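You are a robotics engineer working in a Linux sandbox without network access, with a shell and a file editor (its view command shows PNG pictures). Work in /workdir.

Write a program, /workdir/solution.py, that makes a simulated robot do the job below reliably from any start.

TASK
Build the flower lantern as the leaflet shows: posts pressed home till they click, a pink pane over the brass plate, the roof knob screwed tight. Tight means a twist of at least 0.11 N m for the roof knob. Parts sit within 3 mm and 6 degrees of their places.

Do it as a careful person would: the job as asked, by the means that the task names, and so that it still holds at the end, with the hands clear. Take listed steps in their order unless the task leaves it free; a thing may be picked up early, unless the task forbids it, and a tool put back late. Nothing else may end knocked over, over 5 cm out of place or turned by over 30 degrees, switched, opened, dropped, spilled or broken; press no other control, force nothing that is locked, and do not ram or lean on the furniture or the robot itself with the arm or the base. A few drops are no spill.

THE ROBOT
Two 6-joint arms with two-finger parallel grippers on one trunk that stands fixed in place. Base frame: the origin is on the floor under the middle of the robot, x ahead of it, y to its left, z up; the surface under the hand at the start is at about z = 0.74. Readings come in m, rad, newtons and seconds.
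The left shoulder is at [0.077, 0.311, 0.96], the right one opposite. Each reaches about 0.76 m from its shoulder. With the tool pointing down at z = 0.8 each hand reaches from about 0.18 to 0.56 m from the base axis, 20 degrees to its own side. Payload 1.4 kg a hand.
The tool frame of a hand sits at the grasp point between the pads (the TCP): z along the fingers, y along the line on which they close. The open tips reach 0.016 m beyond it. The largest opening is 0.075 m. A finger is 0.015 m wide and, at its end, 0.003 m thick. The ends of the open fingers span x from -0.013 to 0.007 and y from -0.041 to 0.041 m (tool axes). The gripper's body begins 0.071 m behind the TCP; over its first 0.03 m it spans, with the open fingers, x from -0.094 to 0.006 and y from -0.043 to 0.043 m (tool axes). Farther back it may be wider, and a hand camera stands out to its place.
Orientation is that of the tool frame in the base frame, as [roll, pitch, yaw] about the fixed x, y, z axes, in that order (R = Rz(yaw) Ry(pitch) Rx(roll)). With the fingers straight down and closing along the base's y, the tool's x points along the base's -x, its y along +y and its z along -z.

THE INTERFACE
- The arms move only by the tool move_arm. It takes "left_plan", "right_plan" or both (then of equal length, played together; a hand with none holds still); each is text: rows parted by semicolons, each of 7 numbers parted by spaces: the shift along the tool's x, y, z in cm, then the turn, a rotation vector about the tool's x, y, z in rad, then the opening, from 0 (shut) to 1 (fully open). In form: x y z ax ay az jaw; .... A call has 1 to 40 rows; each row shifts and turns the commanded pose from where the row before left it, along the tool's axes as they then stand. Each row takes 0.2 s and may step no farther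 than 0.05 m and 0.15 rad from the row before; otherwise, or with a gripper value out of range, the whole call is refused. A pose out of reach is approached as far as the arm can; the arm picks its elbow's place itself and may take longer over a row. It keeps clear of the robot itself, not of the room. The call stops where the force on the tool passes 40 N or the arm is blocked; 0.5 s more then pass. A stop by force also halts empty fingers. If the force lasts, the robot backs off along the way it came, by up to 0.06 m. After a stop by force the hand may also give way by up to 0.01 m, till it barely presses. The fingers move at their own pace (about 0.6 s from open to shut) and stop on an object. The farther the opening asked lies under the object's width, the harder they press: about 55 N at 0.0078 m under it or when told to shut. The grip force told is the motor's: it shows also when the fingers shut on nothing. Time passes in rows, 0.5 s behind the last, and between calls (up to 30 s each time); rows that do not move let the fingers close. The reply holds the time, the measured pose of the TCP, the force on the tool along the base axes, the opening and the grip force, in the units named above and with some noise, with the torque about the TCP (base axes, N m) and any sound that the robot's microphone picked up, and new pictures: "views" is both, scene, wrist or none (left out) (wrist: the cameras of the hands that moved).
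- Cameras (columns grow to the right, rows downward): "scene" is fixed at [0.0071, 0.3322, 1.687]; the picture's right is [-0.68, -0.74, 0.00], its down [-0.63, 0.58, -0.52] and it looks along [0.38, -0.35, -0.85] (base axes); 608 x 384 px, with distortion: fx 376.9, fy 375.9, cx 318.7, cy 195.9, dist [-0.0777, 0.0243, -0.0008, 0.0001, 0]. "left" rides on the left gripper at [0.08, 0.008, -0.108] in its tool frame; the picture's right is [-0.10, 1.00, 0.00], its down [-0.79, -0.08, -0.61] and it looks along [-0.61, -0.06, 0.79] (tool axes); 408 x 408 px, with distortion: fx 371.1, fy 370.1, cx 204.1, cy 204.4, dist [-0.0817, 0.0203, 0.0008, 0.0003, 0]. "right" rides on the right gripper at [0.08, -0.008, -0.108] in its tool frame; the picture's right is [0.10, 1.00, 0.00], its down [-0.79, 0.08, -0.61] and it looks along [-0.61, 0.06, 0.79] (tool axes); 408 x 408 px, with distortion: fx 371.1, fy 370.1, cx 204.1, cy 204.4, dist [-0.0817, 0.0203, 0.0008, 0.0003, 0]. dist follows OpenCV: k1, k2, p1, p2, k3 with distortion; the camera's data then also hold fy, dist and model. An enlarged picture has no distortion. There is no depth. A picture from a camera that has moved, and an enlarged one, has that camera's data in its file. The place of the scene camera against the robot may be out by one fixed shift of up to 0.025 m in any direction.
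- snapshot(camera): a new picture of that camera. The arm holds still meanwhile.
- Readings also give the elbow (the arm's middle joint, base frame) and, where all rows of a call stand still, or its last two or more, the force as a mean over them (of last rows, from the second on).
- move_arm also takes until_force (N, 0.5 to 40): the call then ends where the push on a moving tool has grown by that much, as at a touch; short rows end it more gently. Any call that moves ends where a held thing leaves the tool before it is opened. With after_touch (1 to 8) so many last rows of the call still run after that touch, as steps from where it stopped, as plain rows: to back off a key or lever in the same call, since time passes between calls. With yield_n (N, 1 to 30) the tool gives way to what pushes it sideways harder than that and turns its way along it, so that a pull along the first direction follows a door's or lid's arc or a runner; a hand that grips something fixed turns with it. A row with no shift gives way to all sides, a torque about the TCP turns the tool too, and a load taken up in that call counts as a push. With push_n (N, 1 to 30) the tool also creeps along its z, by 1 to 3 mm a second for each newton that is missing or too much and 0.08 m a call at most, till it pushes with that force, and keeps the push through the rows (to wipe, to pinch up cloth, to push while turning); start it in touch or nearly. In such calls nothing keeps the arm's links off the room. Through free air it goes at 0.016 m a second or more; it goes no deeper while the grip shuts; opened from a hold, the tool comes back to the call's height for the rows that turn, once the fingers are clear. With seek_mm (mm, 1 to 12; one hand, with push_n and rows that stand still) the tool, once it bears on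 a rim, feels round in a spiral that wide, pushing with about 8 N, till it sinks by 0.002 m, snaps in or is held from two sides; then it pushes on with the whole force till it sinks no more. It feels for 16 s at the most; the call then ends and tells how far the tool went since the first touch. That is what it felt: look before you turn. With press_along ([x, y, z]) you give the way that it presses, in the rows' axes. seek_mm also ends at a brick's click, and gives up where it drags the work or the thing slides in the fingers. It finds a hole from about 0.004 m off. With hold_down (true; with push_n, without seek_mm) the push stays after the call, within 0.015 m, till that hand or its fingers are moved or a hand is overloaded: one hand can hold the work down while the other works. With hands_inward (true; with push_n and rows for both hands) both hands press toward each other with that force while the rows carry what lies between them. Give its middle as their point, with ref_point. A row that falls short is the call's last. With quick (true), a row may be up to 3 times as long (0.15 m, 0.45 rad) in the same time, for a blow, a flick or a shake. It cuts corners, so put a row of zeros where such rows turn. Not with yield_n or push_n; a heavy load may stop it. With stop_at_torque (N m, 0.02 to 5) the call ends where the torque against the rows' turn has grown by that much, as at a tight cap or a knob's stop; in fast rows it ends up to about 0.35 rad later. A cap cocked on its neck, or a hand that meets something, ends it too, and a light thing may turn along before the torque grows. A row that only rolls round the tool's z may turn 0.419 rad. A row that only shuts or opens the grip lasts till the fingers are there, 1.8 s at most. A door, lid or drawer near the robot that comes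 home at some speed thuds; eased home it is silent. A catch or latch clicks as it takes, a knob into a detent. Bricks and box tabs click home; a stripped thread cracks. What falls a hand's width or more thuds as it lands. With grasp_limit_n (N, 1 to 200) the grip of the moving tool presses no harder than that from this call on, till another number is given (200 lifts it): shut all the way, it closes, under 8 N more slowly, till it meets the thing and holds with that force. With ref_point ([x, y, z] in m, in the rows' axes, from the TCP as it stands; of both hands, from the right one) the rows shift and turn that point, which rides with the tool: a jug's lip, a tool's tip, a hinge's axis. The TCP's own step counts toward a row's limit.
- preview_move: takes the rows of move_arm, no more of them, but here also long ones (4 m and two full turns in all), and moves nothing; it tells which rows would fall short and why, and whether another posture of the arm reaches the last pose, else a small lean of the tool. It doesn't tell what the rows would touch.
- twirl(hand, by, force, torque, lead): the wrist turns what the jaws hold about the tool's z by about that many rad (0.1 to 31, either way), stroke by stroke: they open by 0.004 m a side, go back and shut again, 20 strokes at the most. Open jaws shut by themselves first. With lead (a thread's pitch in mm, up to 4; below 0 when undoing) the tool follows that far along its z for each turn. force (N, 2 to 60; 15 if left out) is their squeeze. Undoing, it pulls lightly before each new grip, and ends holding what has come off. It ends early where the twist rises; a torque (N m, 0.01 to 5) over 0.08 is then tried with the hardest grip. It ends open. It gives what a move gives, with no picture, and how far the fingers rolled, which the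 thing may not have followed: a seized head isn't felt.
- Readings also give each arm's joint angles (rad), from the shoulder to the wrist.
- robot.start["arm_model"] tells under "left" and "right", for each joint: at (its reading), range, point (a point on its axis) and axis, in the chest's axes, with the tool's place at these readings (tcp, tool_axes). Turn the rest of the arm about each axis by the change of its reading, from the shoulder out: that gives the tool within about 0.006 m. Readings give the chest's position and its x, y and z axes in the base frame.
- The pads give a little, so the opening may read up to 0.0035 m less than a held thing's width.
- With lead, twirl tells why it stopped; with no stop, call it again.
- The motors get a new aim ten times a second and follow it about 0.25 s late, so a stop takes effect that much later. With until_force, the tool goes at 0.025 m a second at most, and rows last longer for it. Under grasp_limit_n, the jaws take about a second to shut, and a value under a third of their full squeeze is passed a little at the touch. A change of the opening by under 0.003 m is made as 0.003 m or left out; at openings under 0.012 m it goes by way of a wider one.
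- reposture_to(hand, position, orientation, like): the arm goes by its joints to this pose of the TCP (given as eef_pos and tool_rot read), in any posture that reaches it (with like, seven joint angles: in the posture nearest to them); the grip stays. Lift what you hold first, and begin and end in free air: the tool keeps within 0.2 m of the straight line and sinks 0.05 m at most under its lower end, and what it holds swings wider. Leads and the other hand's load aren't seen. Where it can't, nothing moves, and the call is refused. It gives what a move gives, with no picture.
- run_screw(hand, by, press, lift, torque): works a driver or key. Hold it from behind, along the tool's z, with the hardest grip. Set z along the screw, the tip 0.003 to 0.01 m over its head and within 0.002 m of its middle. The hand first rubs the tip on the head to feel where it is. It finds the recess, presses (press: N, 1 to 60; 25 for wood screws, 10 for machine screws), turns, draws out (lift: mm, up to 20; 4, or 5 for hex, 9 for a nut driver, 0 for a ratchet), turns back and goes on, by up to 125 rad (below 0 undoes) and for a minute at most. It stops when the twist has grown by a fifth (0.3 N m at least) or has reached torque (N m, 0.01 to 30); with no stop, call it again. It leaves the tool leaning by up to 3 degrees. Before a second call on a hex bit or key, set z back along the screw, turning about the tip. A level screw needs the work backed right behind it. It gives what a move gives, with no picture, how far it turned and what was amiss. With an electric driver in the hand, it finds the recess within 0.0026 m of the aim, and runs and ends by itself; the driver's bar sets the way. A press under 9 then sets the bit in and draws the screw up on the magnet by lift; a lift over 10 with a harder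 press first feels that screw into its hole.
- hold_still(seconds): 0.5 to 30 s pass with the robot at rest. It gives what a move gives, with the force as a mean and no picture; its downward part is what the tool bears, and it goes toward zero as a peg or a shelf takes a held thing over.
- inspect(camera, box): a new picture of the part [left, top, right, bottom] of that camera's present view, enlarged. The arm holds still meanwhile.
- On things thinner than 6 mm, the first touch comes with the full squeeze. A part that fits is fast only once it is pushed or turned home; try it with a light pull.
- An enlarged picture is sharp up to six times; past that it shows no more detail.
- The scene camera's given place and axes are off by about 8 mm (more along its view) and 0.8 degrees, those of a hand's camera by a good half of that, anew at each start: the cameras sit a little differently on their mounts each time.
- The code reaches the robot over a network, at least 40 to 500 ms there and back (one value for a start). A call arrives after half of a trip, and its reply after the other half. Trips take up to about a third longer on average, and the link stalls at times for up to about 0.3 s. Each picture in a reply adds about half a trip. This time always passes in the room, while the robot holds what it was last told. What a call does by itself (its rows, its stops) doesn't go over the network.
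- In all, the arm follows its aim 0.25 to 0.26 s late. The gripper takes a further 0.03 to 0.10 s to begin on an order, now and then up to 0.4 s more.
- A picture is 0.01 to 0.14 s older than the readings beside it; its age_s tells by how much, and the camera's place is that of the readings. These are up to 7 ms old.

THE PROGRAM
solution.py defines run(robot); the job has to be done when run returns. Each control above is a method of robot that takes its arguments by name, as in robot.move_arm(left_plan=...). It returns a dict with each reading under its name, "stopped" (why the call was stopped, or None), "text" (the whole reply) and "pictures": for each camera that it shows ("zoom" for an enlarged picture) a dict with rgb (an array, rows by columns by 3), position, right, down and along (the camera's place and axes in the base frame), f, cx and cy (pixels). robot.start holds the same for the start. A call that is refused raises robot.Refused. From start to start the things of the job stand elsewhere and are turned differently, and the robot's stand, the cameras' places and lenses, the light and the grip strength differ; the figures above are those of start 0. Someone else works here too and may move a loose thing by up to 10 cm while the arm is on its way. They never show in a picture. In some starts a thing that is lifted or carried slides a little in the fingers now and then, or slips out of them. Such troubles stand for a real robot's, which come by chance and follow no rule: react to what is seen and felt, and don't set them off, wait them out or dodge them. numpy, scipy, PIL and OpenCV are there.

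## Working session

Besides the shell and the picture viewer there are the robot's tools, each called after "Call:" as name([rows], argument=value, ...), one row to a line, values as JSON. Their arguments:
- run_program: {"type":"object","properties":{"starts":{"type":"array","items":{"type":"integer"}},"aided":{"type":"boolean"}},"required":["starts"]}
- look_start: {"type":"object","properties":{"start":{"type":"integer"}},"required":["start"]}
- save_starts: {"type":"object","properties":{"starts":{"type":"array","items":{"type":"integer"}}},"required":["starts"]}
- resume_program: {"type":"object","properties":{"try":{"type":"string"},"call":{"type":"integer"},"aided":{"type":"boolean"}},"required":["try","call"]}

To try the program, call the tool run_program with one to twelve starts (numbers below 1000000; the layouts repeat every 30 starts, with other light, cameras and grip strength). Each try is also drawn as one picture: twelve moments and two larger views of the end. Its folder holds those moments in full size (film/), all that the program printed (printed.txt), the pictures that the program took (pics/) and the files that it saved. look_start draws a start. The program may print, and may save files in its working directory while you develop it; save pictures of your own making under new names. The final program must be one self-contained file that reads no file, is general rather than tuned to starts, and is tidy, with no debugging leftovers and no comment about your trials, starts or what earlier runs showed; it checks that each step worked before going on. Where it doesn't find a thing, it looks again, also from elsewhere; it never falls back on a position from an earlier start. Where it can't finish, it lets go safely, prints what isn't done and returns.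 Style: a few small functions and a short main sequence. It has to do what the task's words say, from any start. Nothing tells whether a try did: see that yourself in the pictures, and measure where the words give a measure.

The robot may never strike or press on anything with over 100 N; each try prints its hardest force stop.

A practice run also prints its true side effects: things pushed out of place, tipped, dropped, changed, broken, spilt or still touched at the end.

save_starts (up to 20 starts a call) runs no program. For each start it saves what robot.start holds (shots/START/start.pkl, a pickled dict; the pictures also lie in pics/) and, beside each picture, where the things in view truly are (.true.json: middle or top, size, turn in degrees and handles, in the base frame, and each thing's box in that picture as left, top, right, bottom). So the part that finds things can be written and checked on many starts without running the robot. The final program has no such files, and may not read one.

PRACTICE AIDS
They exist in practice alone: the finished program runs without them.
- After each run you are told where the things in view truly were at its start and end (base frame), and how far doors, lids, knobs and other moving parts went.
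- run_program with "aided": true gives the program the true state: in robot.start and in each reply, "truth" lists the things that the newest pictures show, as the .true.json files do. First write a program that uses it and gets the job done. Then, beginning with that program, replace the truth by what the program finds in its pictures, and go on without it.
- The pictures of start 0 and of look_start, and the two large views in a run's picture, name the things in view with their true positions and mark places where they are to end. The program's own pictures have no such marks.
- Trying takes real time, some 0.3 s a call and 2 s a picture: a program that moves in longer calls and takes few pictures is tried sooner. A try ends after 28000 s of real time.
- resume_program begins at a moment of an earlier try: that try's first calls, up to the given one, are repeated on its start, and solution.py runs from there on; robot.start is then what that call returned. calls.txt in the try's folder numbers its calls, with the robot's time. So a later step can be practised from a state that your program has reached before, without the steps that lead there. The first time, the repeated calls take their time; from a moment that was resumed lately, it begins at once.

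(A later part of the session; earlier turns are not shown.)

```bash
cd /workdir && cat src/i_world.py src/l_find.py src/h_parts.py
```

```text
# ---------------------------------------------------------------- knowing where things are

class World:
    """What is known of the board, the parts and the arms."""

    def __init__(self, robot):
        self.board, self.room = Thing(board_shape(), np.eye(4), name="board"), Thing(room_shape(), np.eye(4))
        self.stand = Thing(stand_shape(), np.eye(4))
        self.arms = [Arm(robot, "left"), Arm(robot, "right")]
        self.posts, self.panes, self.loose = kit()
        self.base, self.cup, self.candle, self.frame, self.roof, self.knob = self.loose

    def things(self, *but):
        parts = [part for part in self.loose + self.posts + self.panes if all(node.local is not None for node in part.chain())]
        return [thing for thing in [self.board, *parts] if thing not in but]

    def with_load(self, *holders):
        """The parts among the holders, and those that ride on them."""
        return [thing for thing in self.things() if any(node in holders for node in thing.chain())]

    def place_over_grid(self, arm, view, doubt):
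        """Places the hand by the mat's lines; of the whole squares that may be, it takes those that suit the picture."""
        expected, over_grid = arm.local, pose_over_grid(view)
        if over_grid is None:
            return False
        first = over_grid @ inv(arm.mount)
        shifts = np.array([[i, j, 0] for i in range(-7, 8) for j in range(-18, 19)]) * GRID
        astray = step_of(inv(expected) @ first) + np.c_[shifts @ expected[:3, :3], np.zeros_like(shifts)]
        strain = (astray @ np.linalg.inv(doubt + np.diag(spread(2, 0.5) ** 2)) * astray).sum(1)
        shifts, arm.local = shifts[strain < min(strain.min() + 16, 50)], first
        lead, marks = 50 if len(shifts) > 30 else 25, self.things()
        if len(shifts) > 5:
            field, slides = edge_field(view), np.array([pose(-shift) for shift in shifts])
            agreeing, counted = sum(edge_scores(view, field, mark.shape, slides @ mark.T, 1500) for mark in marks)
            shifts = shifts[np.argsort(0.3 * counted - agreeing)[:5]]
        tried = []
        for shift in shifts:
            arm.local = moved(first, shift)
            hits, sought = Fit({arm: spread(8, 2)}, self.things()).refine([view], marks, (4, 2.5)).support(*marks)
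            tried.append((hits - 0.4 * sought, arm.local))
        tried.sort(key=lambda entry: -entry[0])
        rivals = [score + lead for score, T in tried if np.linalg.norm(T[:3, 3] - tried[0][1][:3, 3]) > 0.01]
        found = bool(tried) and tried[0][0] > max([20] + rivals)
        arm.local = tried[0][1] if found else expected
        return found

    def look(self, arm, parts=None, close=None, radius=12, view=None):
        """Takes a picture, and enlarged ones of the foot of `close`, and fits the hand and the given parts to them.

        `parts` maps each to how far it may be off. The fit's `anchored` tells whether the board was seen.
        """
        view, parts, doubt = view or arm.view(), parts or {}, arm.doubt()
        sought, fit = self.with_load(*parts), Fit({arm: doubt} | parts, self.things())
        fit.anchored = (np.diag(doubt) < spread(3, 0.9) ** 2).all() or self.place_over_grid(arm, view, doubt)
        if fit.anchored:
            fit.refine([view], [self.board], (8, 4, 2))
            fit.anchored = fit.support(self.board)[0] >= 12 and fit.share(self.board) > 0.4
        if not fit.anchored:
            fit.undo()
        anchors = [self.board] * int(fit.anchored)
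        if parts:
            fit.refine([view], sought, np.geomspace(radius, 2.5, 3), anchors)
        closer = arm.close_views(view, apply(close.T, close.foot)) if close else []
        if closer:
            fit.refine([view, *closer], [*sought, *anchors], (5, 3))
        if fit.anchored or self.base in parts and fit.share(self.base) > 0.4:
            arm.learn(fit)
        fit.views = [view, *closer]
        return fit

    def stands_out(self, tints, part):
        """A bonus, from -0.15 to 0.15, for as much of the part as shows its tint in the views."""
        middle, disc = apply(part.T, part.centre), part.width / 2 * np.r_[0.45 * ROUND, 0.8 * ROUND]
        values = [view.at(tint, middle + disc @ view.T[:3, :2].T, self.things(part)) for view, tint in tints.items()]
        return 0.3 * (np.concatenate([[0.5], *values]).mean() - 0.5)

    def settle(self, views, part, guesses):
        """Fits the part from each guess (pose, doubt, search radius, handicap); keeps the best and returns its score."""
        tried, tints = [], {view: view.tinted(part.tint) for view in views if part.tint is not None}
        for part.local, doubt, radius, handicap in guesses:
            fit = Fit({part: doubt}, self.things()).refine(views, self.with_load(part), np.geomspace(radius, 2.5, 3))
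            tried.append((fit.share(*self.with_load(part)) + self.stands_out(tints, part) - handicap, part.local))
        score, part.local = max(tried, key=lambda entry: entry[0])
        return score

    def find_board(self):
        """Each hand looks over the middle of the table till it knows where it is on the board."""
        knowing = None
        for arm in self.arms:
            arm.go_by_readings(arm.home)
        for across, yaw in ((0.1, 0), (0.04, -12), (0.2, 0), (0.06, 15)):
            for arm in self.arms:
                if arm.located:
                    continue
                arm.go_by_readings(hand_pose([0.28, arm.sign * across, 0.96], arm.sign * yaw * DEG, -5 * DEG))
                picture = arm.picture()
                if knowing:
                    arm.calibration.adopt_board(knowing.calibration)
                    arm.read(arm.reply)
                arm.located = arm.fit_mount(picture) and self.look(arm, view=View(picture, arm.mount, arm)).anchored
                knowing = arm if arm.located else knowing
                arm.go_by_readings(arm.home)
        if not all(arm.located for arm in self.arms):
            raise Trouble("the work board was not found")


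# ---------------------------------------------------------------- finding the parts

# Places from which to look: the hand's x, y and z on the board, and its heading.
LOOKOUTS = [(-0.06, 0.1, 0.21, 0), (-0.06, 0.3, 0.21, 0), (-0.14, 0.38, 0.22, 0), (-0.21, 0.3, 0.23, 0),
            (-0.14, 0.2, 0.22, 0), (-0.21, 0.1, 0.23, 0), (-0.14, 0.01, 0.22, 0)]
MORE_LOOKOUTS = [(-0.02, 0.02, 0.17, 0), (-0.02, 0.2, 0.17, 0), (-0.1, 0.42, 0.2, -25), (-0.18, 0.3, 0.18, -30),
                 (-0.18, 0.1, 0.18, 30)]
ROUNDS = [([], 0.35), (LOOKOUTS, 0.2), (MORE_LOOKOUTS, 0.1)]
AREA = np.array([[-0.236, -0.48], [0.19, 0.48]])
LEANS = np.array([pose()] + [pose(R=turn(angle * DEG * np.r_[way, 0])) for angle in (5, 10, 17, 26, 38, 50)
                            for way in ROUND[::2]])


def travel(world, arm, goal):
    """Takes the hand to the goal, with the other arm out of the way."""
    for other in world.arms:
        home = other.calibration.robot_on_board @ other.home
        if other is not arm and span(other.T, home) > 0.05:
            other.go(*route(world, other, home))
    if arm.go(*route(world, arm, goal)):
        near = [part for part in world.loose if part in world.things() and math.dist(part.T[:3, 3], arm.T[:3, 3]) < 0.25]
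        raise Trouble(f"the {arm.side} arm was stopped on its way", *(part for part in near if not part.holder))


def look_from(world, arm, poses):
    """A list with the picture from the first of the poses that the hand can get to, or an empty one."""
    goal = next((T for T in poses if within_reach(world, arm, T) and room(world, T, OPEN) > 0.02), None)
    with suppress(NoWay):
        if goal is not None:
            arm.jaw = OPEN
            travel(world, arm, goal)
            view, = world.look(arm).views
            view.local, view.holder = view.T, None
            return [view]
    return []


def look_round(world, lookouts):
    """Pictures from those lookouts, on either side of the board, that a hand can get to."""
    views = []
    for side in (1, -1):
        for x, y, z, yaw in lookouts:
            poses = (hand_pose([x, side * y, z + up], side * yaw * DEG, tilt * DEG) for up in (0, 0.04) for tilt in range(0, 30, 5))
            for arm in free_arms(world, side * (y + 0.1))[:1]:
                views += look_from(world, arm, poses)
    return views


def in_sight(world, arm, T, part):
    """Whether other things leave most of the part open to the camera of a hand at pose T."""
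    others = world.things(*world.with_load(part))
    return hidden((T @ arm.mount)[:3, 3], apply(part.T, part.shape.middle), others).mean() < 0.5


def look_closely(world, part, count):
    """Up to so many pictures of the part, from different sides."""
    views, middle = [], apply(part.T, part.centre)
    middle[2] = max(apply(thing.T, thing.centre)[2] for thing in world.with_load(part))
    for arm in free_arms(world, middle[1]):
        for swing in np.array([0, 65, -65, 115, -115, 30, -30]) * DEG:
            poses = (hand_pose(middle, bearing(arm, part.T) + swing, tilt * DEG) @ pose(-far * EZ)
                     for far in (0.1, 0.12, 0.15, 0.19) for tilt in (20, 5, 35, -10))
            if len(views) < count:
                views += look_from(world, arm, (T for T in poses if T[2, 3] > 0.105 and in_sight(world, arm, T, part)))
    return views


def resting(part, posture, xs, ys, things):
    """The poses in which the part, put down in that posture at each x and y, comes to rest on the things.

    It stays level where its middle is borne, and elsewhere leans so that its middle comes lowest.
    """
    points, step = apply(posture, part.shape.middle), xs[1] - xs[0]
    rim = int(np.linalg.norm(points, axis=1).max() / step) + 1
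    wider = [axis[0] + step * np.arange(-rim, len(axis) + rim) for axis in (xs, ys)]
    table = np.stack(np.meshgrid(*wider, [-MAT_THICK], indexing="ij"), -1)
    ground = relief(1000 * EZ, table.reshape(-1, 3), things).reshape(table.shape[:2]).astype(np.float32)
    lifts = np.full((len(LEANS), len(xs), len(ys)), -1, np.float32)
    for lift, lean in zip(lifts, LEANS):
        leaning = apply(lean, points)
        leaning = leaning[np.argsort(-leaning[:, 2])]
        underside = dict(zip(map(tuple, (leaning[:, :2] / step).round().astype(int) + rim), leaning[:, 2].tolist()))
        for (i, j), z in underside.items():
            np.maximum(lift, ground[i:i + len(xs), j:j + len(ys)] - z, out=lift)
    middles = [apply(lean @ posture, part.centre)[2] + 3 * MM * lean_of(lean) for lean in LEANS]
    lowest = (lifts.T + middles).T.argmin(0) * (ground[rim:-rim, rim:-rim] < lifts[0] - MM)
    poses = (LEANS @ posture)[lowest]
    poses[..., :3, 3] += np.dstack([*np.meshgrid(xs, ys, indexing="ij"), np.take_along_axis(lifts, lowest[None], 0)[0]])
    return poses.reshape(-1, 4, 4)


def likely_poses(world, views, part, tip, area, count):
    """The places in an area at which the part, tipped over by about that much, best explains the pictures' edges.

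    Each is a score with the poses there and round about.
    """
    posture, known = part.tipped(tip), world.things(part)
    turns, size = 1 if tip == 90 else max(part.turns, 4), np.abs(apply(posture, part.shape.middle)[:, :2]).max()
    step, found = 0.007 if size > 0.04 else 0.004, []
    xs, ys = (np.arange(*ends, step) for ends in area.T)
    about = round(0.007 / step) * np.array([0, 1, -1, len(ys), -len(ys), len(ys) + 1, len(ys) - 1, 1 - len(ys), -1 - len(ys)])
    fields, tints = [edge_field(view, step / 0.0027, known) for view in views], []
    for view in views if part.tint is not None else []:
        bare = (view.heights([world.room, *known]) < 0).astype(np.float32)
        tints.append(cv2.GaussianBlur(np.dstack([view.tinted(part.tint) * bare, bare]), (0, 0), 8))
    for yaw in [0] if turns > 4 else np.arange(-np.pi / turns, np.pi / turns, 0.007 / size):
        level = upright(0, 0, 0, yaw) @ posture
        poses = resting(part, level, xs, ys, known)
        middles, edges, tinted = poses[:, :3] @ np.r_[part.centre, 1], *np.zeros((2, 2, len(poses)))
        for view, field, tint in zip_longest(views, fields, tints):
            pixels = view.project(middles)
            seen = np.flatnonzero(view.inside(pixels, -20))
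            edges[:, seen] += edge_scores(view, field, part.shape, poses[seen], 150)
            if tint is not None:
                tinted += tint[tuple(np.clip(pixels.astype(int), 0, view.size - 1).T[::-1])].T * view.inside(pixels)
        raised = np.clip((middles[:, 2] - apply(level, part.centre)[2]) / 0.02, 0, 1)
        scores = edges[0] / (edges[1] + 20) + 0.5 * tinted[0] / (tinted[1] + 1) - 0.25 * raised
        scores -= 0.15 * np.arccos(np.minimum(poses[:, 2, :3] @ level[2, :3], 1))
        found += [(scores[i], poses.take(i + about, 0, mode="clip")) for i in np.argsort(-scores)[:200]]
    best = []
    for score, poses in sorted(found, key=lambda entry: -entry[0]):
        if len(best) < count and all(math.dist(poses[0, :3, 3], others[0, :3, 3]) > 0.02 for _, others in best):
            best.append((score, poses))
    return best


def locate(world, views, part, seats):
    """Gives the part the pose that the pictures bear out best, on one of the seats or anywhere else.

    Returns its lead over the best pose elsewhere, and over the best in another posture.
    """
    def apart(T, other):
        return math.dist(apply(T, part.centre), apply(other, part.centre))

    tried = [(0.7, 0, pose([1, 1, 1]), None)]
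    for seat in seats:
        part.holder, part.local = seat.holder, seat.local
        guesses = [(moved(seat.local, rise * EZ), part.doubt(2, 2, 3), 6, 0) for rise in np.arange(0, seat.depth + MM, 4 * MM)]
        tried.append((0.5, world.settle(views, part, guesses + part.nearby()), part.T, seat.holder))
    for tip, handicap in ({0: 0} | part.tips).items():
        rough, fine, T, _ = max(tried, key=lambda entry: sum(entry[:2]))
        area = apply(T, part.centre)[:2] + [[-0.02], [0.02]] if rough + fine > 1.25 else AREA
        part.holder = part.local = None
        for rough, poses in likely_poses(world, views, part, tip, area, 4 if area is AREA else 1):
            part.local = poses[0]
            guesses = [(T, part.doubt([4, 4, 1.5], 4, 5), radius, handicap + 0.2 * abs(lean_of(T) - tip * DEG))
                       for T in poses for radius in (4, 9)]
            tried.append((rough, world.settle(views, part, guesses), part.T, None))
    rated = [(fine + max(rough for rough, _, other, _ in tried if apart(T, other) < 0.015), T, holder)
             for _, fine, T, holder in tried]
    best, part.local, holder = max(rated[1:], key=lambda entry: entry[0])
    elsewhere = [score for score, T, _ in rated if apart(T, part.T) > 0.03]
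    otherwise = [score for score, T, _ in rated if lean_of(inv(T) @ part.T) > 45 * DEG]
    part.hand_to(holder)
    return best - max(elsewhere), best - max([0, *otherwise])


def search(world, parts, rounds):
    """Looks for the parts, round by round; each round gives lookouts, and the lead that a find then needs."""
    views, missing = [], list(parts)
    for lookouts, enough in rounds:
        views += look_round(world, lookouts) if missing else []
        for part in list(missing):
            believed = Seat(part.local, part.holder)
            seats = [seat for seat in (believed, part.origin, part.seat) if seat.local is not None]
            lead, clear = locate(world, views, part, seats) if lookouts else (0, 0)
            if lead < 0.25 or clear < 0.15:
                views += look_closely(world, part, 3)
                lead, _ = locate(world, views, part, seats)
            if lead > enough:
                missing.remove(part)
            else:
                part.local, part.holder = believed.local, believed.holder
    for part in missing:
        if part.local is None:
            raise Trouble(f"the {part.name} was not found")
    return views


def showing(world, views, tint, part, points):
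    """How much of the tint the views show at those points of the part (mm)."""
    points = apply(part.T, np.array(points) * MM)
    return np.concatenate([[0], *(view.at(view.tinted(tint), points, world.things()) for view in views)]).mean()


def survey(world):
    """Finds the parts, and sorts the panes so that the pink ones go over the brass plate and across from it."""
    world.find_board()
    views = search(world, [world.base, world.roof, world.frame, world.candle, world.cup, world.knob], ROUNDS[1:])
    faces = [[x, y, z] for x in (-28, 28) for y in (-2, 2) for z in (40, 60, 80)]
    pink = sorted(world.panes, key=lambda pane: showing(world, views, PINK, pane, faces))[2:]
    plate = np.array([[-66.5, y, z] for y in (-12, 0, 12) for z in (9, 15)])
    brass = [showing(world, views, BRASS, world.base, plate @ turn(k * np.pi / 2 * EZ)) for k in range(4)]
    pairs = [[pane for pane in world.panes if (pane in pink) == wanted] for wanted in (True, False)]
    if max(brass[1::2]) > max(0.3, *brass[::2]):
        pairs.reverse()
    world.panes = [pane for pair in zip(*pairs) for pane in pair]


# ---------------------------------------------------------------- the parts

# Tints, as weights of the logarithms of red, green and blue.
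BROWN, WHITE, PINK, BRASS = np.array([[1, -1.5, 0.5], [0, 0, 0.4], [1, -1, 0], [0, 1, -1]])
TILTS = (10, 0, 20, 30, -10, 40, -20, 50, -30, 60, 70)


def hold(tilt, height, x=0, y=0, yaw=0, reach=7):
    """The hand's pose on a part, with the fingertips reaching beyond a point of it (mm and degrees)."""
    return hand_pose(np.array([x, y, height]) * MM, yaw * DEG, tilt * DEG) @ pose((reach - 16) * MM * EZ)


def holds(places, tilts=TILTS):
    """Holds at each tilt and place: how low on the part the fingertips come, then x, y and yaw."""
    return [hold(tilt, lowest + 7 * (np.cos(tilt * DEG) + abs(np.sin(tilt * DEG))), *place)
            for tilt in tilts for lowest, *place in places]


def tipping_holds(height):
    """Holds with which a part can be laid down or stood up."""
    return [hold(tilt, height, reach=reach) for reach in (8, 4)
            for tilt in (-40, 50, -50, 40, -130, 140, -140, 130, -80, 100, -170)]


class Part(Thing):
    """A part of the kit. It looks the same after each of `turns` equal turns about its upright.

    Its body is `width` wide between the fingers and `height` high; its `foot` points go into its seat first (mm).
    `tips` maps the angles at which it can rest tipped over to how much better it must fit them than upright.
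    """

    def __init__(self, name, shape, turns, width, height, holds, tipping=(), tips=(), foot=((0, 0, 0),), local=None,
                 tint=None):
        super().__init__(shape, local, name=name)
        self.turns, self.width, self.centre, self.foot = turns, width * MM, height / 2 * MM * EZ, np.array(foot) * MM
        self.holds, self.tipping, self.tips, self.tint = holds, list(tipping), dict(tips), tint
        self.clicked = self.fitted = self.found_again = False
        self.origin = self.seat = Seat(local)

    def turned(self, T):
        return [T @ upright(0, 0, 0, 2 * np.pi * k / self.turns) for k in range(self.turns)]

    def nearest_turn(self, T, like=None):
        """Of the poses that look like T, the one that is turned most like the part, or like another pose."""
        yaw = yaw_of(inv(T) @ (self.T if like is None else like))
        return T @ upright(0, 0, 0, yaw if self.turns > 4 else yaw - wrap(yaw, 2 * np.pi / self.turns))

    def tipped(self, degrees):
        """Its pose when it is tipped over by that much, resting on a level with its middle over the origin."""
        T = pose(R=turn(degrees * DEG * EY))
        return moved(T, -np.r_[apply(T, self.centre)[:2], apply(T, self.shape.middle)[:, 2].min()])

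    def doubt(self, shift, lean, twist):
        """The covariance of its pose if it may have shifted along the board's axes, leant and turned (mm, degrees)."""
        idle = self.turns > 4 and abs(self.T[2, 2]) > 0.8
        J = block_diag(*[self.T[:3, :3].T] * 2) * spread(shift, [lean, lean, 0.01 if idle else twist])
        return J @ J.T

    def nearby(self):
        """Guesses for its pose, if it may have shifted or leant a little."""
        shifts, doubt = np.r_[[[0, 0]], 3.5 * ROUND[::6], 8 * ROUND[::4]] * MM, self.doubt([3, 3, 0.5], 1.5, 3)
        return ([(moved(self.local, [x, y, 0]), doubt, 12, 4 * np.hypot(x, y)) for x, y in shifts]
                + [(self.local @ pose(R=turn(lean * DEG * EX)), doubt, 6, 0.02) for lean in (-2.5, 2.5)])

    def hand_to(self, holder):
        self.local, self.holder = inv(holder.T) @ self.T if holder else self.T, holder


class Seat(Thing):
    """A part's place, on another part or on the board, into which it goes down by `depth` (mm).

    The hand should come to it turned by `swing` from the way that its arm points, and reach `play` (mm) beyond it.
    """

    def __init__(self, local, holder=None, depth=0, swing=0, play=0):
        super().__init__(None, local, holder)
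        self.depth, self.swing, self.play = depth * MM, swing, play * MM


def kit():
    posts = [Part("post", post_shape(), 4, 20, 110, holds([[56], [42], [72]]), tipping_holds(64), {90: 0.05},
                  local=upright(0.06, 0.15 + 0.06 * k)) for k in range(4)]
    panes = [Part("pane", pane_shape(), 2, 3, 98, holds([[70, -8], [58, -18], [78], [82, 10]]),
                  foot=[[38, 0, 0], [-38, 0, 0]], local=upright(0.043, -0.15 - 0.06 * k)) for k in range(4)]
    base = Part("base", base_shape(), 1, 56, 24, holds([[25.5, 0, 0, yaw] for yaw in (0, 30, -30, 60, -60)]), local=np.eye(4))
    cup = Part("cup", cup_shape(), 24, 44, 20, holds([[8]]), tipping_holds(10), {90: 0.15, 180: 0.25})
    candle = Part("candle", candle_shape(), 24, 36, 44, holds([[21]]), tipping_holds(30), {90: 0.05}, tint=WHITE)
    frame = Part("frame", frame_shape(), 4, 29, 11, holds([[2, 0, 46.4], [2, 0, -46.4]]), foot=[[45, 45, 0], [45, -45, 0]])
    roof = Part("roof", roof_shape(), 4, 28, 62, holds([[44, 0, 0, yaw] for yaw in (0, 30, -30)]))
    knob = Part("knob", knob_shape(), 24, 28, 28, holds([[10]]), tipping_holds(18), {90: 0.15, 180: 0.06}, tint=BROWN)
    return posts, panes, [base, cup, candle, frame, roof, knob]


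def on_mat(points):
    return (np.abs(np.asarray(points)[..., :2] - MAT_MIDDLE) < MAT_HALF).all(-1)
```

```bash
cd /workdir && cat src/g_arm.py src/k_plan.py
```

```text
def camera_pose(picture):
    axes = np.c_[picture["right"], picture["down"], picture["along"]]
    return pose(picture["position"], Rotation.from_matrix(axes).as_matrix())


class Arm(Thing):
    """One arm. As a thing it is the hand, at its best known pose on the board."""

    def __init__(self, robot, side):
        super().__init__(None, np.eye(4), name=side)
        self.robot, self.side, self.sign = robot, side, 1 if side == "left" else -1
        self.joints = Chain(robot.start, side)
        self.calibration = Calibration(self.joints, upright(-0.47, 0, -0.748))
        self.angles, self.jaw, self.held = np.array(robot.start[side + "_joint angles"])[JOINTS], OPEN, None
        self.home, self.located, self.barred = hand_pose([0.25, self.sign * 0.42, 0.99], 0, 0), False, []
        self.read(robot.start)
        self.mount = inv(self.reading) @ camera_pose(robot.start["pictures"][side])

    def read(self, reply):
        side, angles = self.side, np.array(reply[self.side + "_joint angles"])[JOINTS]
        self.calibration.travelled(angles - self.angles)
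        self.reply, self.angles = reply, angles
        self.reading = pose(reply[side + "_eef_pos"], Rotation.from_euler("xyz", reply[side + "_tool_rot"]).as_matrix())
        self.force, self.opening = np.array(reply[side + "_wrist_force"]), reply[side + "_opening"]
        self.shape = hand_shape(self.opening)
        self.local = self.calibration.predict(self.angles, self.reading)
        self.errors = self.calibration.errors(self.angles, self.calibration.state)

    def posture(self, T):
        """The joints' readings for a pose of the hand on the board, and how far the arm falls short of it."""
        return self.joints.solve(inv(self.calibration.robot_on_board) @ T, self.errors)

    @property
    def shoulder(self):
        return apply(self.calibration.robot_on_board, self.joints.points[0])

    def reading_for(self, T):
        """What the motors have to read for the hand to be truly at that pose."""
        reading = self.reading @ inv(self.local) @ T
        return reading @ inv(self.calibration.predict(self.posture(T)[0], reading)) @ T

    def rows(self, start, end, stride=0.03, swing=0.11):
        shift, rotation = end[:3, 3] - start[:3, 3], turn_vector(inv(start) @ end)
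        n = int(np.ceil(max(np.linalg.norm(shift) / stride, np.linalg.norm(rotation) / swing, 1e-3)))
        return [np.r_[100 * shift / n @ start[:3, :3] @ turn(rotation * i / n), rotation / n, self.jaw / OPEN]
                for i in range(n)]

    def still(self, count=1):
        return [np.r_[np.zeros(6), self.jaw / OPEN]] * count

    def send(self, rows, **options):
        """Plays the rows; returns why they were stopped, if they were."""
        for first in range(0, len(rows), 40):
            plan = "; ".join(" ".join(f"{value:.5f}" for value in row) for row in rows[first:first + 40])
            self.read(self.robot.move_arm(**{self.side + "_plan": plan}, **options))
            if self.held and any(sound in str(self.reply.get("heard")) for sound in ("snap", "click")):
                self.held.clicked = True
            if self.held and self.jaw == 0 and self.dropped():
                raise Trouble(f"the {self.held.name} slipped out of the fingers", self.forget())
            if self.reply["stopped"]:
                break
        return self.reply["stopped"]

    def dropped(self):
        return "left the tool" in (self.reply["stopped"] or "") or self.opening < 0.6 * self.held.width

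    def forget(self):
        """Leaves the held part where it is, and returns it."""
        part, self.held = self.held, None
        part.hand_to(None)
        return part

    def go_by_readings(self, *readings, stride=0.03, **options):
        legs = zip((self.reading, *readings), readings)
        return self.send([row for leg in legs for row in self.rows(*leg, stride)] + self.still(), **options)

    def go(self, *goals, **options):
        stopped = self.go_by_readings(*map(self.reading_for, goals), **options)
        if "out of reach" in self.reply["text"] and math.dist(self.T[:3, 3], goals[-1][:3, 3]) > 15 * MM:
            self.barred.append(goals[-1])
            raise Trouble(f"the {self.side} arm fell short")
        return stopped

    def steer(self, goal, points=np.zeros((1, 3)), within=0.4 * MM):
        """Small corrections till the hand is at the goal, as judged at points that ride with it, or meets something."""
        for slack in np.linspace(1, 2, 9):
            off = apply(self.T, points) - apply(goal, points)
            miss = step_of(inv(self.T) @ goal)
            there = (np.abs(off) < slack * within * np.array([1, 1, 2.5])).all() and np.linalg.norm(miss[3:]) < slack * DEG
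            bearing_down = self.force[2] > 12 and off[:, 2].mean() > 0
            if there or bearing_down or self.go_by_readings(self.reading @ nudge(0.7 * miss)):
                return

    def grip(self, opening, **options):
        self.jaw = min(opening, OPEN)
        return self.send(self.still(), **options)

    def picture(self):
        return self.robot.snapshot(camera=self.side)["pictures"][self.side]

    def view(self):
        return View(self.picture(), self.mount, self)

    def close_views(self, view, points, half=68):
        """Enlarged pictures round those of the points that the view shows."""
        pixels = view.project(points)
        middles = np.clip(pixels[view.inside(pixels, 0)], half, view.size - half).astype(int)
        boxes = [[int(edge) for edge in (*(middle - half), *(middle + half))] for middle in middles]
        return [View(self.robot.inspect(camera=self.side, box=box)["pictures"]["zoom"], self.mount, self) for box in boxes]

    def doubt(self):
        return self.calibration.covariance(self.angles, self.reading)

    def learn(self, fit):
        self.calibration.learn(self.angles, self.reading, self.local, fit.doubt(self))

    def fit_mount(self, picture):
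        """Finds how the camera sits on the hand from the outline of the open fingers; tells whether it did."""
        dimmed, fingers, tried = {**picture, "rgb": np.clip(picture["rgb"], 25, 80)}, Thing(finger_outline(), np.eye(4)), []
        for ahead in (0, -8, 8, -16, 16, -24, 24):
            view = View(dimmed, self.mount @ pose(ahead * MM * EZ))
            fit = Fit({view: spread(4, 0.4)}).refine([view], [fingers], (32, 12, 4, 2))
            tried.append((fit.share(fingers), view.local))
        share, mount = max(tried, key=lambda entry: entry[0])
        self.mount = mount if share > 0.7 else self.mount
        return share > 0.7


# ---------------------------------------------------------------- planning

GAP = 16 * MM


def between(a, b, share):
    return pose(a[:3, 3] + share * (b[:3, 3] - a[:3, 3]), a[:3, :3] @ turn(share * turn_vector(inv(a) @ b)))


def span(a, b):
    """How far the hand's parts move, roughly, between two poses."""
    return math.dist(a[:3, 3], b[:3, 3]) + 0.12 * math.acos(max(-1, min(1, (np.vdot(a[:3, :3], b[:3, :3]) - 1) / 2)))


def heading(T):
    return np.arctan2(-T[0, 1], T[1, 1])


def bearing(arm, T):
    toward = T[:2, 3] - arm.shoulder[:2]
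    return np.arctan2(toward[1], toward[0])


def swing_of(arm, T):
    """How far the hand is turned from the way that its arm points."""
    return wrap(heading(T) - bearing(arm, T), 2 * np.pi)


def room(world, T, opening, but=(), load=None):
    """The room round the hand at pose T, and round the points of its load (given in the hand's frame)."""
    points, radii = HAND_BALLS[:, :3] + np.outer(HAND_BALLS[:, 4], EY * opening / 2), HAND_BALLS[:, 3]
    if load is not None:
        points, radii = np.r_[points, load], np.r_[radii, np.zeros(len(load))]
    return clearance(apply(T, points), radii, [world.room, *world.things(*but)])


def within_reach(world, arm, T, slack=0.3 * MM):
    """Whether the arm gets its hand to that pose with its forearm clear of things."""
    if np.linalg.norm(T[:3, 3] - arm.shoulder) > 0.8 or any(span(T, bar) < 0.03 - 6 * slack for bar in arm.barred):
        return False
    angles, short = arm.posture(T)
    reading, joints, _ = arm.joints.forward(angles)
    forearm = apply(arm.calibration.robot_on_board, np.linspace(joints[2], joints[3], 8))
    return (short < slack and reading[0, 3] > 0.205
            and clearance(apply(reading, HAND_BALLS[:, :3]), HAND_BALLS[:, 3], [world.stand]) > -slack
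            and clearance(forearm, np.full(8, 0.05), world.things(arm.held)) > 0)


def approach(world, arm, T, opening, part, part_pose):
    """The pose from which the hand goes in to T, or to which it draws back, clear of the part; or None."""
    ghost = Thing(part.shape, part_pose)
    points = HAND_BALLS[:, :3] + np.outer(HAND_BALLS[:, 4], EY * part.width / 4)
    for way in (-T[:3, 2], unit(EZ - T[:3, 2]), EZ):
        for length in np.arange(0, 0.111, 0.01):
            back = moved(T, length * way)
            if room(world, back, opening, [part]) < min(1.2 * MM + 0.08 * length, 5 * MM):
                break
            if length >= 0.03 and clearance(apply(back, points), HAND_BALLS[:, 3], [ghost]) > 9 * MM:
                if within_reach(world, arm, back):
                    return back
                break
    return None


def stance(world, arm, part, seat, grasp):
    """Of the part's turns on the seat, the handiest in which the arm can hold it there and lift it out; or None."""
    options = [T for T in part.turned(seat.T) if (T @ grasp)[2, 2] < -0.3 and abs((T @ grasp)[2, 1]) < 0.35]
    shifts = [(seat.depth + 8 * MM) * EZ, 0 * EZ, *(seat.play * way for way in (EX, -EX, EY, -EY) if seat.play)]
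    for T in sorted(options, key=lambda T: abs(swing_of(arm, T @ grasp) - seat.swing)):
        hand = T @ grasp
        if (abs(swing_of(arm, hand)) < 2.5
                and all(room(world, hand, part.width + gap, [part]) > 1.2 * MM for gap in (GAP, 0))
                and all(within_reach(world, arm, moved(hand, shift)) for shift in shifts)
                and approach(world, arm, hand, part.width + GAP, part, T) is not None):
            return T
    return None


def vacant(world, place, half, but=()):
    """Whether a square of the mat is free of things."""
    ticks = np.linspace(-half, half, 2 + int(half / 0.005))
    points = np.array([[place[0] + x, place[1] + y, z * MM] for x in ticks for y in ticks for z in (2, 9)])
    return clearance(points, np.zeros(len(points)), world.things(*but)) > 0


def free_places(world, part, near, apart):
    """Places on the mat with room for a hand round the part, the nearest to a point first."""
    half, found = np.abs(part.shape.middle[:, :2]).max(), []
    grid = [np.array([x, y]) for x in np.arange(-0.165, 0.07, 0.02) for y in np.arange(-0.34, 0.35, 0.01)]
    for place in sorted(grid, key=lambda place: np.linalg.norm(place - near[:2])):
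        if (on_mat(place + half * SQUARE).all() and all(math.dist(place, other) > apart for other in found)
                and vacant(world, place, max(half + 0.01, 0.047), [part])):
            found.append(place)
    return found


def rests(world, part):
    """Seats on which the part can be put down between the arms, to be taken anew or to be righted step by step."""
    places = free_places(world, part, apply(world.arms[0].calibration.robot_on_board, [0.34, 0, 0]), 0.05)
    places = sorted(places, key=lambda place: math.dist(place, world.base.T[:2, 3]) < 0.18)[:16]
    poses = [upright(*place) for place in places if part not in world.panes]
    if part.tipping and lean_of(part.T) > 45 * DEG:
        poses += [upright(*place, 0, yaw * np.pi / 4) @ part.tipped(90) for place in places[:12] for yaw in range(8)]
    if part.tipping and lean_of(part.T) > 135 * DEG:
        poses += [upright(*place) @ part.tipped(180) for place in places]
    return [Seat(T, play=8) for T in poses]


def free_arms(world, y):
    return sorted((arm for arm in world.arms if not arm.held), key=lambda arm: abs(arm.shoulder[1] - y))


def next_move(world, part, seat, rise, last_holds):
    """The arm, its hold, the seat and the part's pose there for the first of the fewest moves to the seat."""
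    start, stops = Seat(part.T, depth=rise / MM), rests(world, part)
    middle = (part.T[1, 3] + seat.T[1, 3]) / 2
    arms = [part.holder] if part.holder in world.arms else free_arms(world, middle)
    grasps = last_holds + [grasp for grasp in part.holds + part.tipping if not any(grasp is g for g in last_holds)]

    @cache
    def held_at(place, arm, index):
        return stance(world, arm, part, place, grasps[index])

    @cache
    def move(source, target):
        for index in range(len(last_holds if target is seat else grasps)):
            for arm in arms:
                known, other = (target, source) if target is seat else (source, target)
                if held_at(known, arm, index) is not None and held_at(other, arm, index) is not None:
                    shift = inv(start.T) @ held_at(source, arm, index)
                    return arm, shift @ grasps[index], target, held_at(target, arm, index) @ inv(shift)
        return None

    if part.holder in arms:
        for target in [seat, *stops]:
            goal = stance(world, part.holder, part, target, inv(part.local))
            if goal is not None:
                return part.holder, inv(part.local), target, goal
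    elif move(start, seat):
        return move(start, seat)
    first_moves, queue = {}, [] if part.holder in arms else [start]
    for source in queue:
        for stop in stops:
            if stop not in first_moves and move(source, stop):
                first_moves[stop] = first_moves.get(source) or move(source, stop)
                queue.append(stop)
                if move(stop, seat):
                    return first_moves[stop]
    raise NoWay(f"no arm can bring the {part.name} to its place", part)


def choose_site(world):
    """A place for the base that both arms reach, and at which the right hand can turn the knob from straight above."""
    x, shoulder = MAT_MIDDLE[0] - MAT_HALF[0] + 0.07, world.arms[1].shoulder
    first = shoulder[1] + np.sqrt(max(0.35 ** 2 - (x - shoulder[0]) ** 2, 0.1 ** 2))
    places = [(x, y) for y in np.arange(first, min(first - MM, shoulder[1] + 0.14), -0.01)]
    movable = [world.base, world.cup, world.candle, world.knob]
    free = [place for half in (0.11, 0.095, 0.08) for place in places if vacant(world, place, half, movable)]
    return Seat(upright(*(free + places)[0]))


def route(world, arm, goal):
    """Poses that take the hand and its load to the goal, round everything known."""
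    start, opening = arm.T, max(arm.jaw, arm.opening)
    but = world.with_load(arm)
    load = np.concatenate([apply(inv(start) @ thing.T, thing.shape.middle) for thing in but]) if but else None
    ends = [(end, room(world, end, opening, but, load)) for end in (start, goal)]

    def exits(end):
        inward = unit((arm.shoulder - end[:3, 3]) * [1, 1, 0])
        sideways = [0 * EX, 0.05 * inward, 0.11 * inward, -0.08 * EX, -0.16 * EX, 0.07 * EY, -0.07 * EY]
        return [moved(end, up * EZ + shift) for up in (0, 0.03, 0.06, 0.1, 0.14, 0.18, 0.22) for shift in sideways]

    leaving, arriving, middle = exits(start), exits(goal), (start[1, 3] + goal[1, 3]) / 2
    hubs = [hand_pose([arm.shoulder[0] + ahead, middle, z], np.arctan2(middle - arm.shoulder[1], ahead), 0.2)
            for ahead, z in ((0.28, 0.2), (0.28, 0.26))]
    paths = sorted(([start, a, *hub, b, goal] for a in leaving for b in arriving for hub in ([], hubs[:1], hubs[1:])),
                   key=lambda path: sum(map(span, path, path[1:])))

    def free(a, b, margin):
        poses = [between(a, b, share) for share in np.linspace(0, 1, int(span(a, b) / 0.015) + 2)[:0:-1]]
        needed = (min(margin, *(least - MM + 14 * margin * span(T, end) for end, least in ends)) for T in poses)
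        return (all(room(world, T, opening, but, load) > need for T, need in zip(poses, needed))
                and all(within_reach(world, arm, T, 5 * MM) for T in poses[::2]))

    for margin in (14 * MM, 8 * MM, 4 * MM):
        tested = {}
        for path in paths:
            legs = list(zip(path, path[1:]))
            for a, b in [legs[0], legs[-1], *legs[1:-1]]:
                if (id(a), id(b)) not in tested:
                    tested[id(a), id(b)] = free(a, b, margin)
                if not tested[id(a), id(b)]:
                    break
            else:
                return [b for a, b in legs if span(a, b) > 0.1 * MM]
    raise NoWay(f"the {arm.side} arm found no free way")
```

```bash
cd /workdir && cat src/d_vision.py; cat dev/lg dev/sm dev/around; cat dev/t39.py dev/calls.py
```

```text
# ---------------------------------------------------------------- fitting shapes to pictures

def on_level(T, rays, height=0.0):
    """Where the rays of a camera at pose T meet a level plane."""
    rays = rays @ T[:3, :3].T
    return T[:3, 3] + rays * (T[2, 3] - height) / np.maximum(-rays[:, 2:], 0.05)


class View(Thing):
    """A picture and the pose of its camera, which rides on a hand."""

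    def __init__(self, picture, local, holder=None):
        super().__init__(None, local, holder)
        self.hand = [Thing(holder.shape, inv(local), self)] if holder else []
        self.rgb = np.asarray(picture["rgb"], np.float32)
        self.light = self.rgb ** GAMMA
        self.focal = np.array([picture["f"], picture.get("fy", picture["f"])])
        self.centre = np.array([picture["cx"], picture["cy"]])
        self.dist = np.array(picture.get("dist", np.zeros(5)), float)
        self.size = np.array(self.rgb.shape[1::-1])

    def pixels(self, local):
        xy = np.clip(local[..., :2] / np.maximum(local[..., 2:], 1e-3), -1.5, 1.5)
        x, y = xy[..., 0], xy[..., 1]
        k1, k2, p1, p2 = self.dist[:4]
        r2 = x * x + y * y
        radial = 1 + r2 * (k1 + r2 * k2)
        bent = [x * radial + 2 * p1 * x * y + p2 * (r2 + 2 * x * x), y * radial + 2 * p2 * x * y + p1 * (r2 + 2 * y * y)]
        return np.stack(bent, -1) * self.focal + self.centre

    def project(self, points):
        return self.pixels(apply(inv(self.T), points))

    def rays(self, pixels):
        """Directions of the pixels in the camera's axes."""
        plain = (np.asarray(pixels, float).reshape(-1, 1, 2) - self.centre) / self.focal
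        xy = cv2.undistortPoints(plain, np.eye(3), self.dist).reshape(-1, 2)
        return np.c_[xy, np.ones(len(xy))]

    def inside(self, pixels, margin=3):
        return np.all((pixels > margin) & (pixels < self.size - 1 - margin), -1)

    def colours(self, pixels, image=None):
        grid = pixels.reshape(-1, pixels.shape[-2], 2).astype(np.float32)
        values = cv2.remap(self.rgb if image is None else image, grid, None, cv2.INTER_LINEAR,
                           borderMode=cv2.BORDER_REPLICATE)
        return values.reshape(pixels.shape[:-1] + values.shape[2:])

    def heights(self, things=()):
        """Per pixel, the height at which it shows the hand, one of the things or the table."""
        columns, rows = np.meshgrid(*(np.arange(2, size, 4) for size in self.size))
        ground = on_level(self.T, self.rays(np.dstack([columns, rows])), -MAT_THICK)
        heights = relief(self.T[:3, 3], ground, [*self.hand, *things]).reshape(rows.shape)
        return cv2.resize(heights.astype(np.float32), tuple(self.size), interpolation=cv2.INTER_NEAREST)

    def tinted(self, weights):
        """Per pixel, from 0 to 1, how much more of a tint it has than its surroundings."""
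        tint = np.log(cv2.blur(self.rgb, (3, 3)) + 15) @ weights
        level = np.clip(100 * (tint - np.percentile(tint, 70)), 0, 255).astype(np.uint8)
        return np.clip((level - 3.0 - cv2.medianBlur(level, 151)) / 9, 0, 1).astype(np.float32)

    def at(self, image, points, others):
        """The image's values at those of the points that are in sight."""
        pixels = self.project(points)
        seen = self.inside(pixels) & ~hidden(self.T[:3, 3], points, [*self.hand, *others])
        return self.colours(pixels, image)[seen]

    def visible(self, thing, others):
        """Indices of the thing's edge pieces that this camera should see."""
        shape, T, eye = thing.shape, thing.T, self.T[:3, 3]
        points = apply(T, shape.middle)
        ahead = (points - eye) @ self.T[:3, 2] > 0.03
        index = np.flatnonzero(shape.facing(apply(inv(T), eye)) & ahead & self.inside(self.project(points)))
        for end in (-0.7, 0.7):
            ends = apply(T, shape.middle[index] + end * shape.half[index])
            index = index[~hidden(eye, ends, [*self.hand, *others])] if len(index) else index
        return index


class Edges:
    """The edges that a picture shows near the places where a thing's edge pieces are expected."""

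    def __init__(self, view, thing, others, radius):
        index = view.visible(thing, others)
        shape = thing.shape
        a, b = (view.project(apply(thing.T, shape.middle[index] + s * shape.half[index])) for s in (-1, 1))
        long_enough = np.linalg.norm(b - a, axis=1) > 1.5
        self.view, self.thing, self.radius, self.index = view, thing, radius, index[long_enough]
        self.points, half = shape.middle[self.index], (b - a)[long_enough] / 2
        self.ruling = shape.kind[self.index] == RULING
        self.normal = unit(half[:, ::-1] * [-1, 1])
        self.origin = view.project(apply(thing.T, self.points))
        self.weight = np.minimum(1, np.linalg.norm(half, axis=1) / 3)
        self.miss = np.full(len(self.index), np.inf)
        if len(self.index):
            self.search(half, radius)

    def search(self, half, radius):
        across = np.arange(-radius - 3, radius + 3.1, 0.5)
        along = np.linspace(-0.7, 0.7, 5)
        grid = (self.origin[:, None, None] + along[:, None, None] * half[:, None, None]
                + across[:, None] * self.normal[:, None, None])
        profile = self.view.colours(grid, self.view.light).mean(1)
        level = GAMMA * (gaussian_filter1d(profile.mean(2), 4, axis=1) + 25 ** GAMMA)
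        step = np.linalg.norm(gaussian_filter1d(profile, 1.3, axis=1, order=1), axis=2)
        ridge = -5 * gaussian_filter1d(profile.mean(2), 2.2, axis=1, order=2)
        response = np.where(self.ruling[:, None], ridge, step)
        left, top, right = response[:, :-2], response[:, 1:-1], response[:, 2:]
        peak = (top > left) & (top >= right) & (np.abs(across[1:-1]) <= radius)
        strength = np.where(peak, top / level[:, 1:-1], 0)
        place = across[1:-1] + 0.25 * (right - left) / np.maximum(2 * top - left - right, 1e-6)
        best = np.argsort(-strength, 1)[:, :4]
        self.places = np.take_along_axis(place, best, 1)
        self.sure = np.clip((np.take_along_axis(strength, best, 1) - 0.015) / 0.05, 0, 1)

    def equations(self, scale):
        """Rows, misses and weights of the pieces for a small motion of the thing in the board's frame."""
        view, world = self.view, apply(self.thing.T, self.points)
        local = apply(inv(view.T), world)
        offset = ((view.pixels(local) - self.origin) * self.normal).sum(1)
        misses = self.places - offset[:, None]
        votes = self.sure / (1 + (misses / scale) ** 2) ** 2
        pick = np.arange(len(votes)), votes.argmax(1)
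        self.miss = np.where(self.sure[pick] > 0.1, misses[pick], np.inf)
        gain = self.normal * view.focal / local[:, 2:]
        push = np.c_[gain, -(gain * local[:, :2]).sum(1) / local[:, 2]] @ view.T[:3, :3].T
        return np.c_[push, np.cross(world, push)], misses[pick], votes[pick] * self.weight


class Fit:
    """Adjusts poses till things lie on the pictures' edges.

    `free` maps each thing or camera that may move to how far it may be off: six deviations or their covariance.
    """

    def __init__(self, free, others=()):
        self.nodes, self.others, self.edges = list(free), others, []
        self.expected = [node.local.copy() for node in free]
        self.prior = block_diag(*(np.linalg.inv(doubt) if doubt.ndim > 1 else np.diag(doubt ** -2)
                                  for doubt in free.values()))

    def refine(self, views, things, radii, anchors=()):
        """Looks for the things' edges within each radius in turn; the anchors are in their places already."""
        others = list(dict.fromkeys([*things, *anchors, *self.others]))
        for radius in radii:
            found = [Edges(view, thing, others, min(radius, 3) if thing in anchors else radius)
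                     for view in views for thing in [*things, *anchors]]
            self.edges = [edges for edges in found if len(edges.index)]
            for narrowing in np.geomspace(0.7, 0.2, 5):
                self.improve(narrowing)
        return self

    def undo(self):
        for node, local in zip(self.nodes, self.expected):
            node.local = local

    def improve(self, narrowing):
        astray = np.concatenate([step_of(inv(local) @ node.local) for node, local in zip(self.nodes, self.expected)])
        H, g = self.prior, -self.prior @ astray
        for edges in self.edges:
            scale = max(0.7, narrowing * edges.radius)
            rows, misses, weights = edges.equations(scale)
            J = np.zeros((len(rows), len(g)))
            for i, node in enumerate(self.nodes):
                sign = (node in edges.thing.chain()) - (node in edges.view.chain())
                R, p = node.T[:3, :3], node.T[:3, 3]
                J[:, 6 * i:6 * i + 6] = sign * np.c_[rows[:, :3] @ R, (rows[:, 3:] - np.cross(p, rows[:, :3])) @ R]
            weights = weights / max(1.0, scale) ** 2
            H, g = H + J.T @ (weights[:, None] * J), g + J.T @ (weights * misses)
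        self.covariance = np.linalg.inv(H)
        for node, step in zip(self.nodes, (self.covariance @ g).reshape(-1, 6)):
            node.local = node.local @ nudge(step)

    def doubt(self, node):
        i = 6 * self.nodes.index(node)
        return self.covariance[i:i + 6, i:i + 6]

    def support(self, *things):
        """How many of the things' pieces lie on an edge, and how many were looked for."""
        hits = [np.abs(edges.miss) < 1 for edges in self.edges if edges.thing in things]
        return sum(int(hit.sum()) for hit in hits), sum(len(hit) for hit in hits)

    def share(self, *things):
        hits, sought = self.support(*things)
        return hits / (sought + 3)
#!/bin/bash
# lg RUN [from-pattern] [n lines]
f=$(ls -d /workdir/runs/$1*)/log.txt
sed -n "/${2:-.}/,\$p" $f | grep -v '^ *[~^]\|^  File\|^    [a-z][a-z_]*[( ]' | sed 's/-0\.0\b/0/g; s/\b0\.0\b/0/g; s/\b0\./\./g' | cut -c1-${4:-170} | head -${3:-80}
#!/bin/bash
# sm RUN: short story of a run
/workdir/dev/lg $1 . 5000 220 | grep '####\|located\|FIND\|SAID\|END\|FINAL\|  c[0-9]\|chose\|Trouble\|NoWay\|Error' | sed 's/; the commanded pose.*//; s/ move_arm//; s/ on None//; s/approached as far as the arm can//' | awk '/chose/{printf "[%s%s%s]",substr($2,1,1),$3=="REST"?"*":"",$3=="REST"?$5:$4; next} /FINAL/{printf " %s;",substr($2,1,4); next} /heard: snap/{printf "(snap)"; next} /####/{printf "\n#%s c%s ",$2,$(NF-4); next} {printf "\n%s",substr($0,1,150)}'; echo
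#!/bin/bash
# around RUN PATTERN before after
f=$(ls -d /workdir/runs/$1*)/log.txt
grep -v "look_from" $f | grep -m${5:-1} -B${3:-10} -A${4:-4} "$2" | sed 's/-0\.0\b/0/g; s/\b0\.0\b/0/g; s/\b0\./\./g' | cut -c1-150
"""t39.py RUN a b name: truth of a thing whenever it changes"""
from common import *
rec=records(sys.argv[1]); a,b=int(sys.argv[2]),int(sys.argv[3]); last=None
def tr(r):
    c=r.get('truth'); return [] if not c else c['things'] if isinstance(c,dict) else c
for n in range(a,min(b+1,len(rec))):
    s=' | '.join(f"{t['name'].split()[-1]} {f1(np.array(t['centre'])*1e3)} y{t['yaw']:.0f} t{t['tilt']}" for t in tr(rec[n][2]) if t['name'].split()[-1] in sys.argv[4:]).replace('.0','')
    if s and s!=last: print(f'c{n}',s,end=';  '); last=s
print()
from common import *
rec=records(sys.argv[1]); a,b=int(sys.argv[2]),int(sys.argv[3])
for i,(n,kw,d) in enumerate(rec):
    if a<=i<=b and n not in('snapshot','inspect'):
        side=[s for s in('left','right') if s+'_plan' in kw or kw.get('hand')==s][0]; plan=kw.get(side+'_plan','')
        rows=np.array([[float(x) for x in r.split()] for r in plan.split(';')]) if plan else np.zeros((1,7))
        print(i,n[:4],side[0],len(rows),rows[:,:3].sum(0)*10,round(rows[-1,6],2),{k:v for k,v in kw.items() if 'plan' not in k and k!='press_along'} or '','->',np.array(d[side+'_eef_pos'])*1e3,np.array(d[side+'_wrist_force']),d[side+'_opening'],d['stopped'] or '', d['text'] if len(sys.argv)>4 else '')
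```

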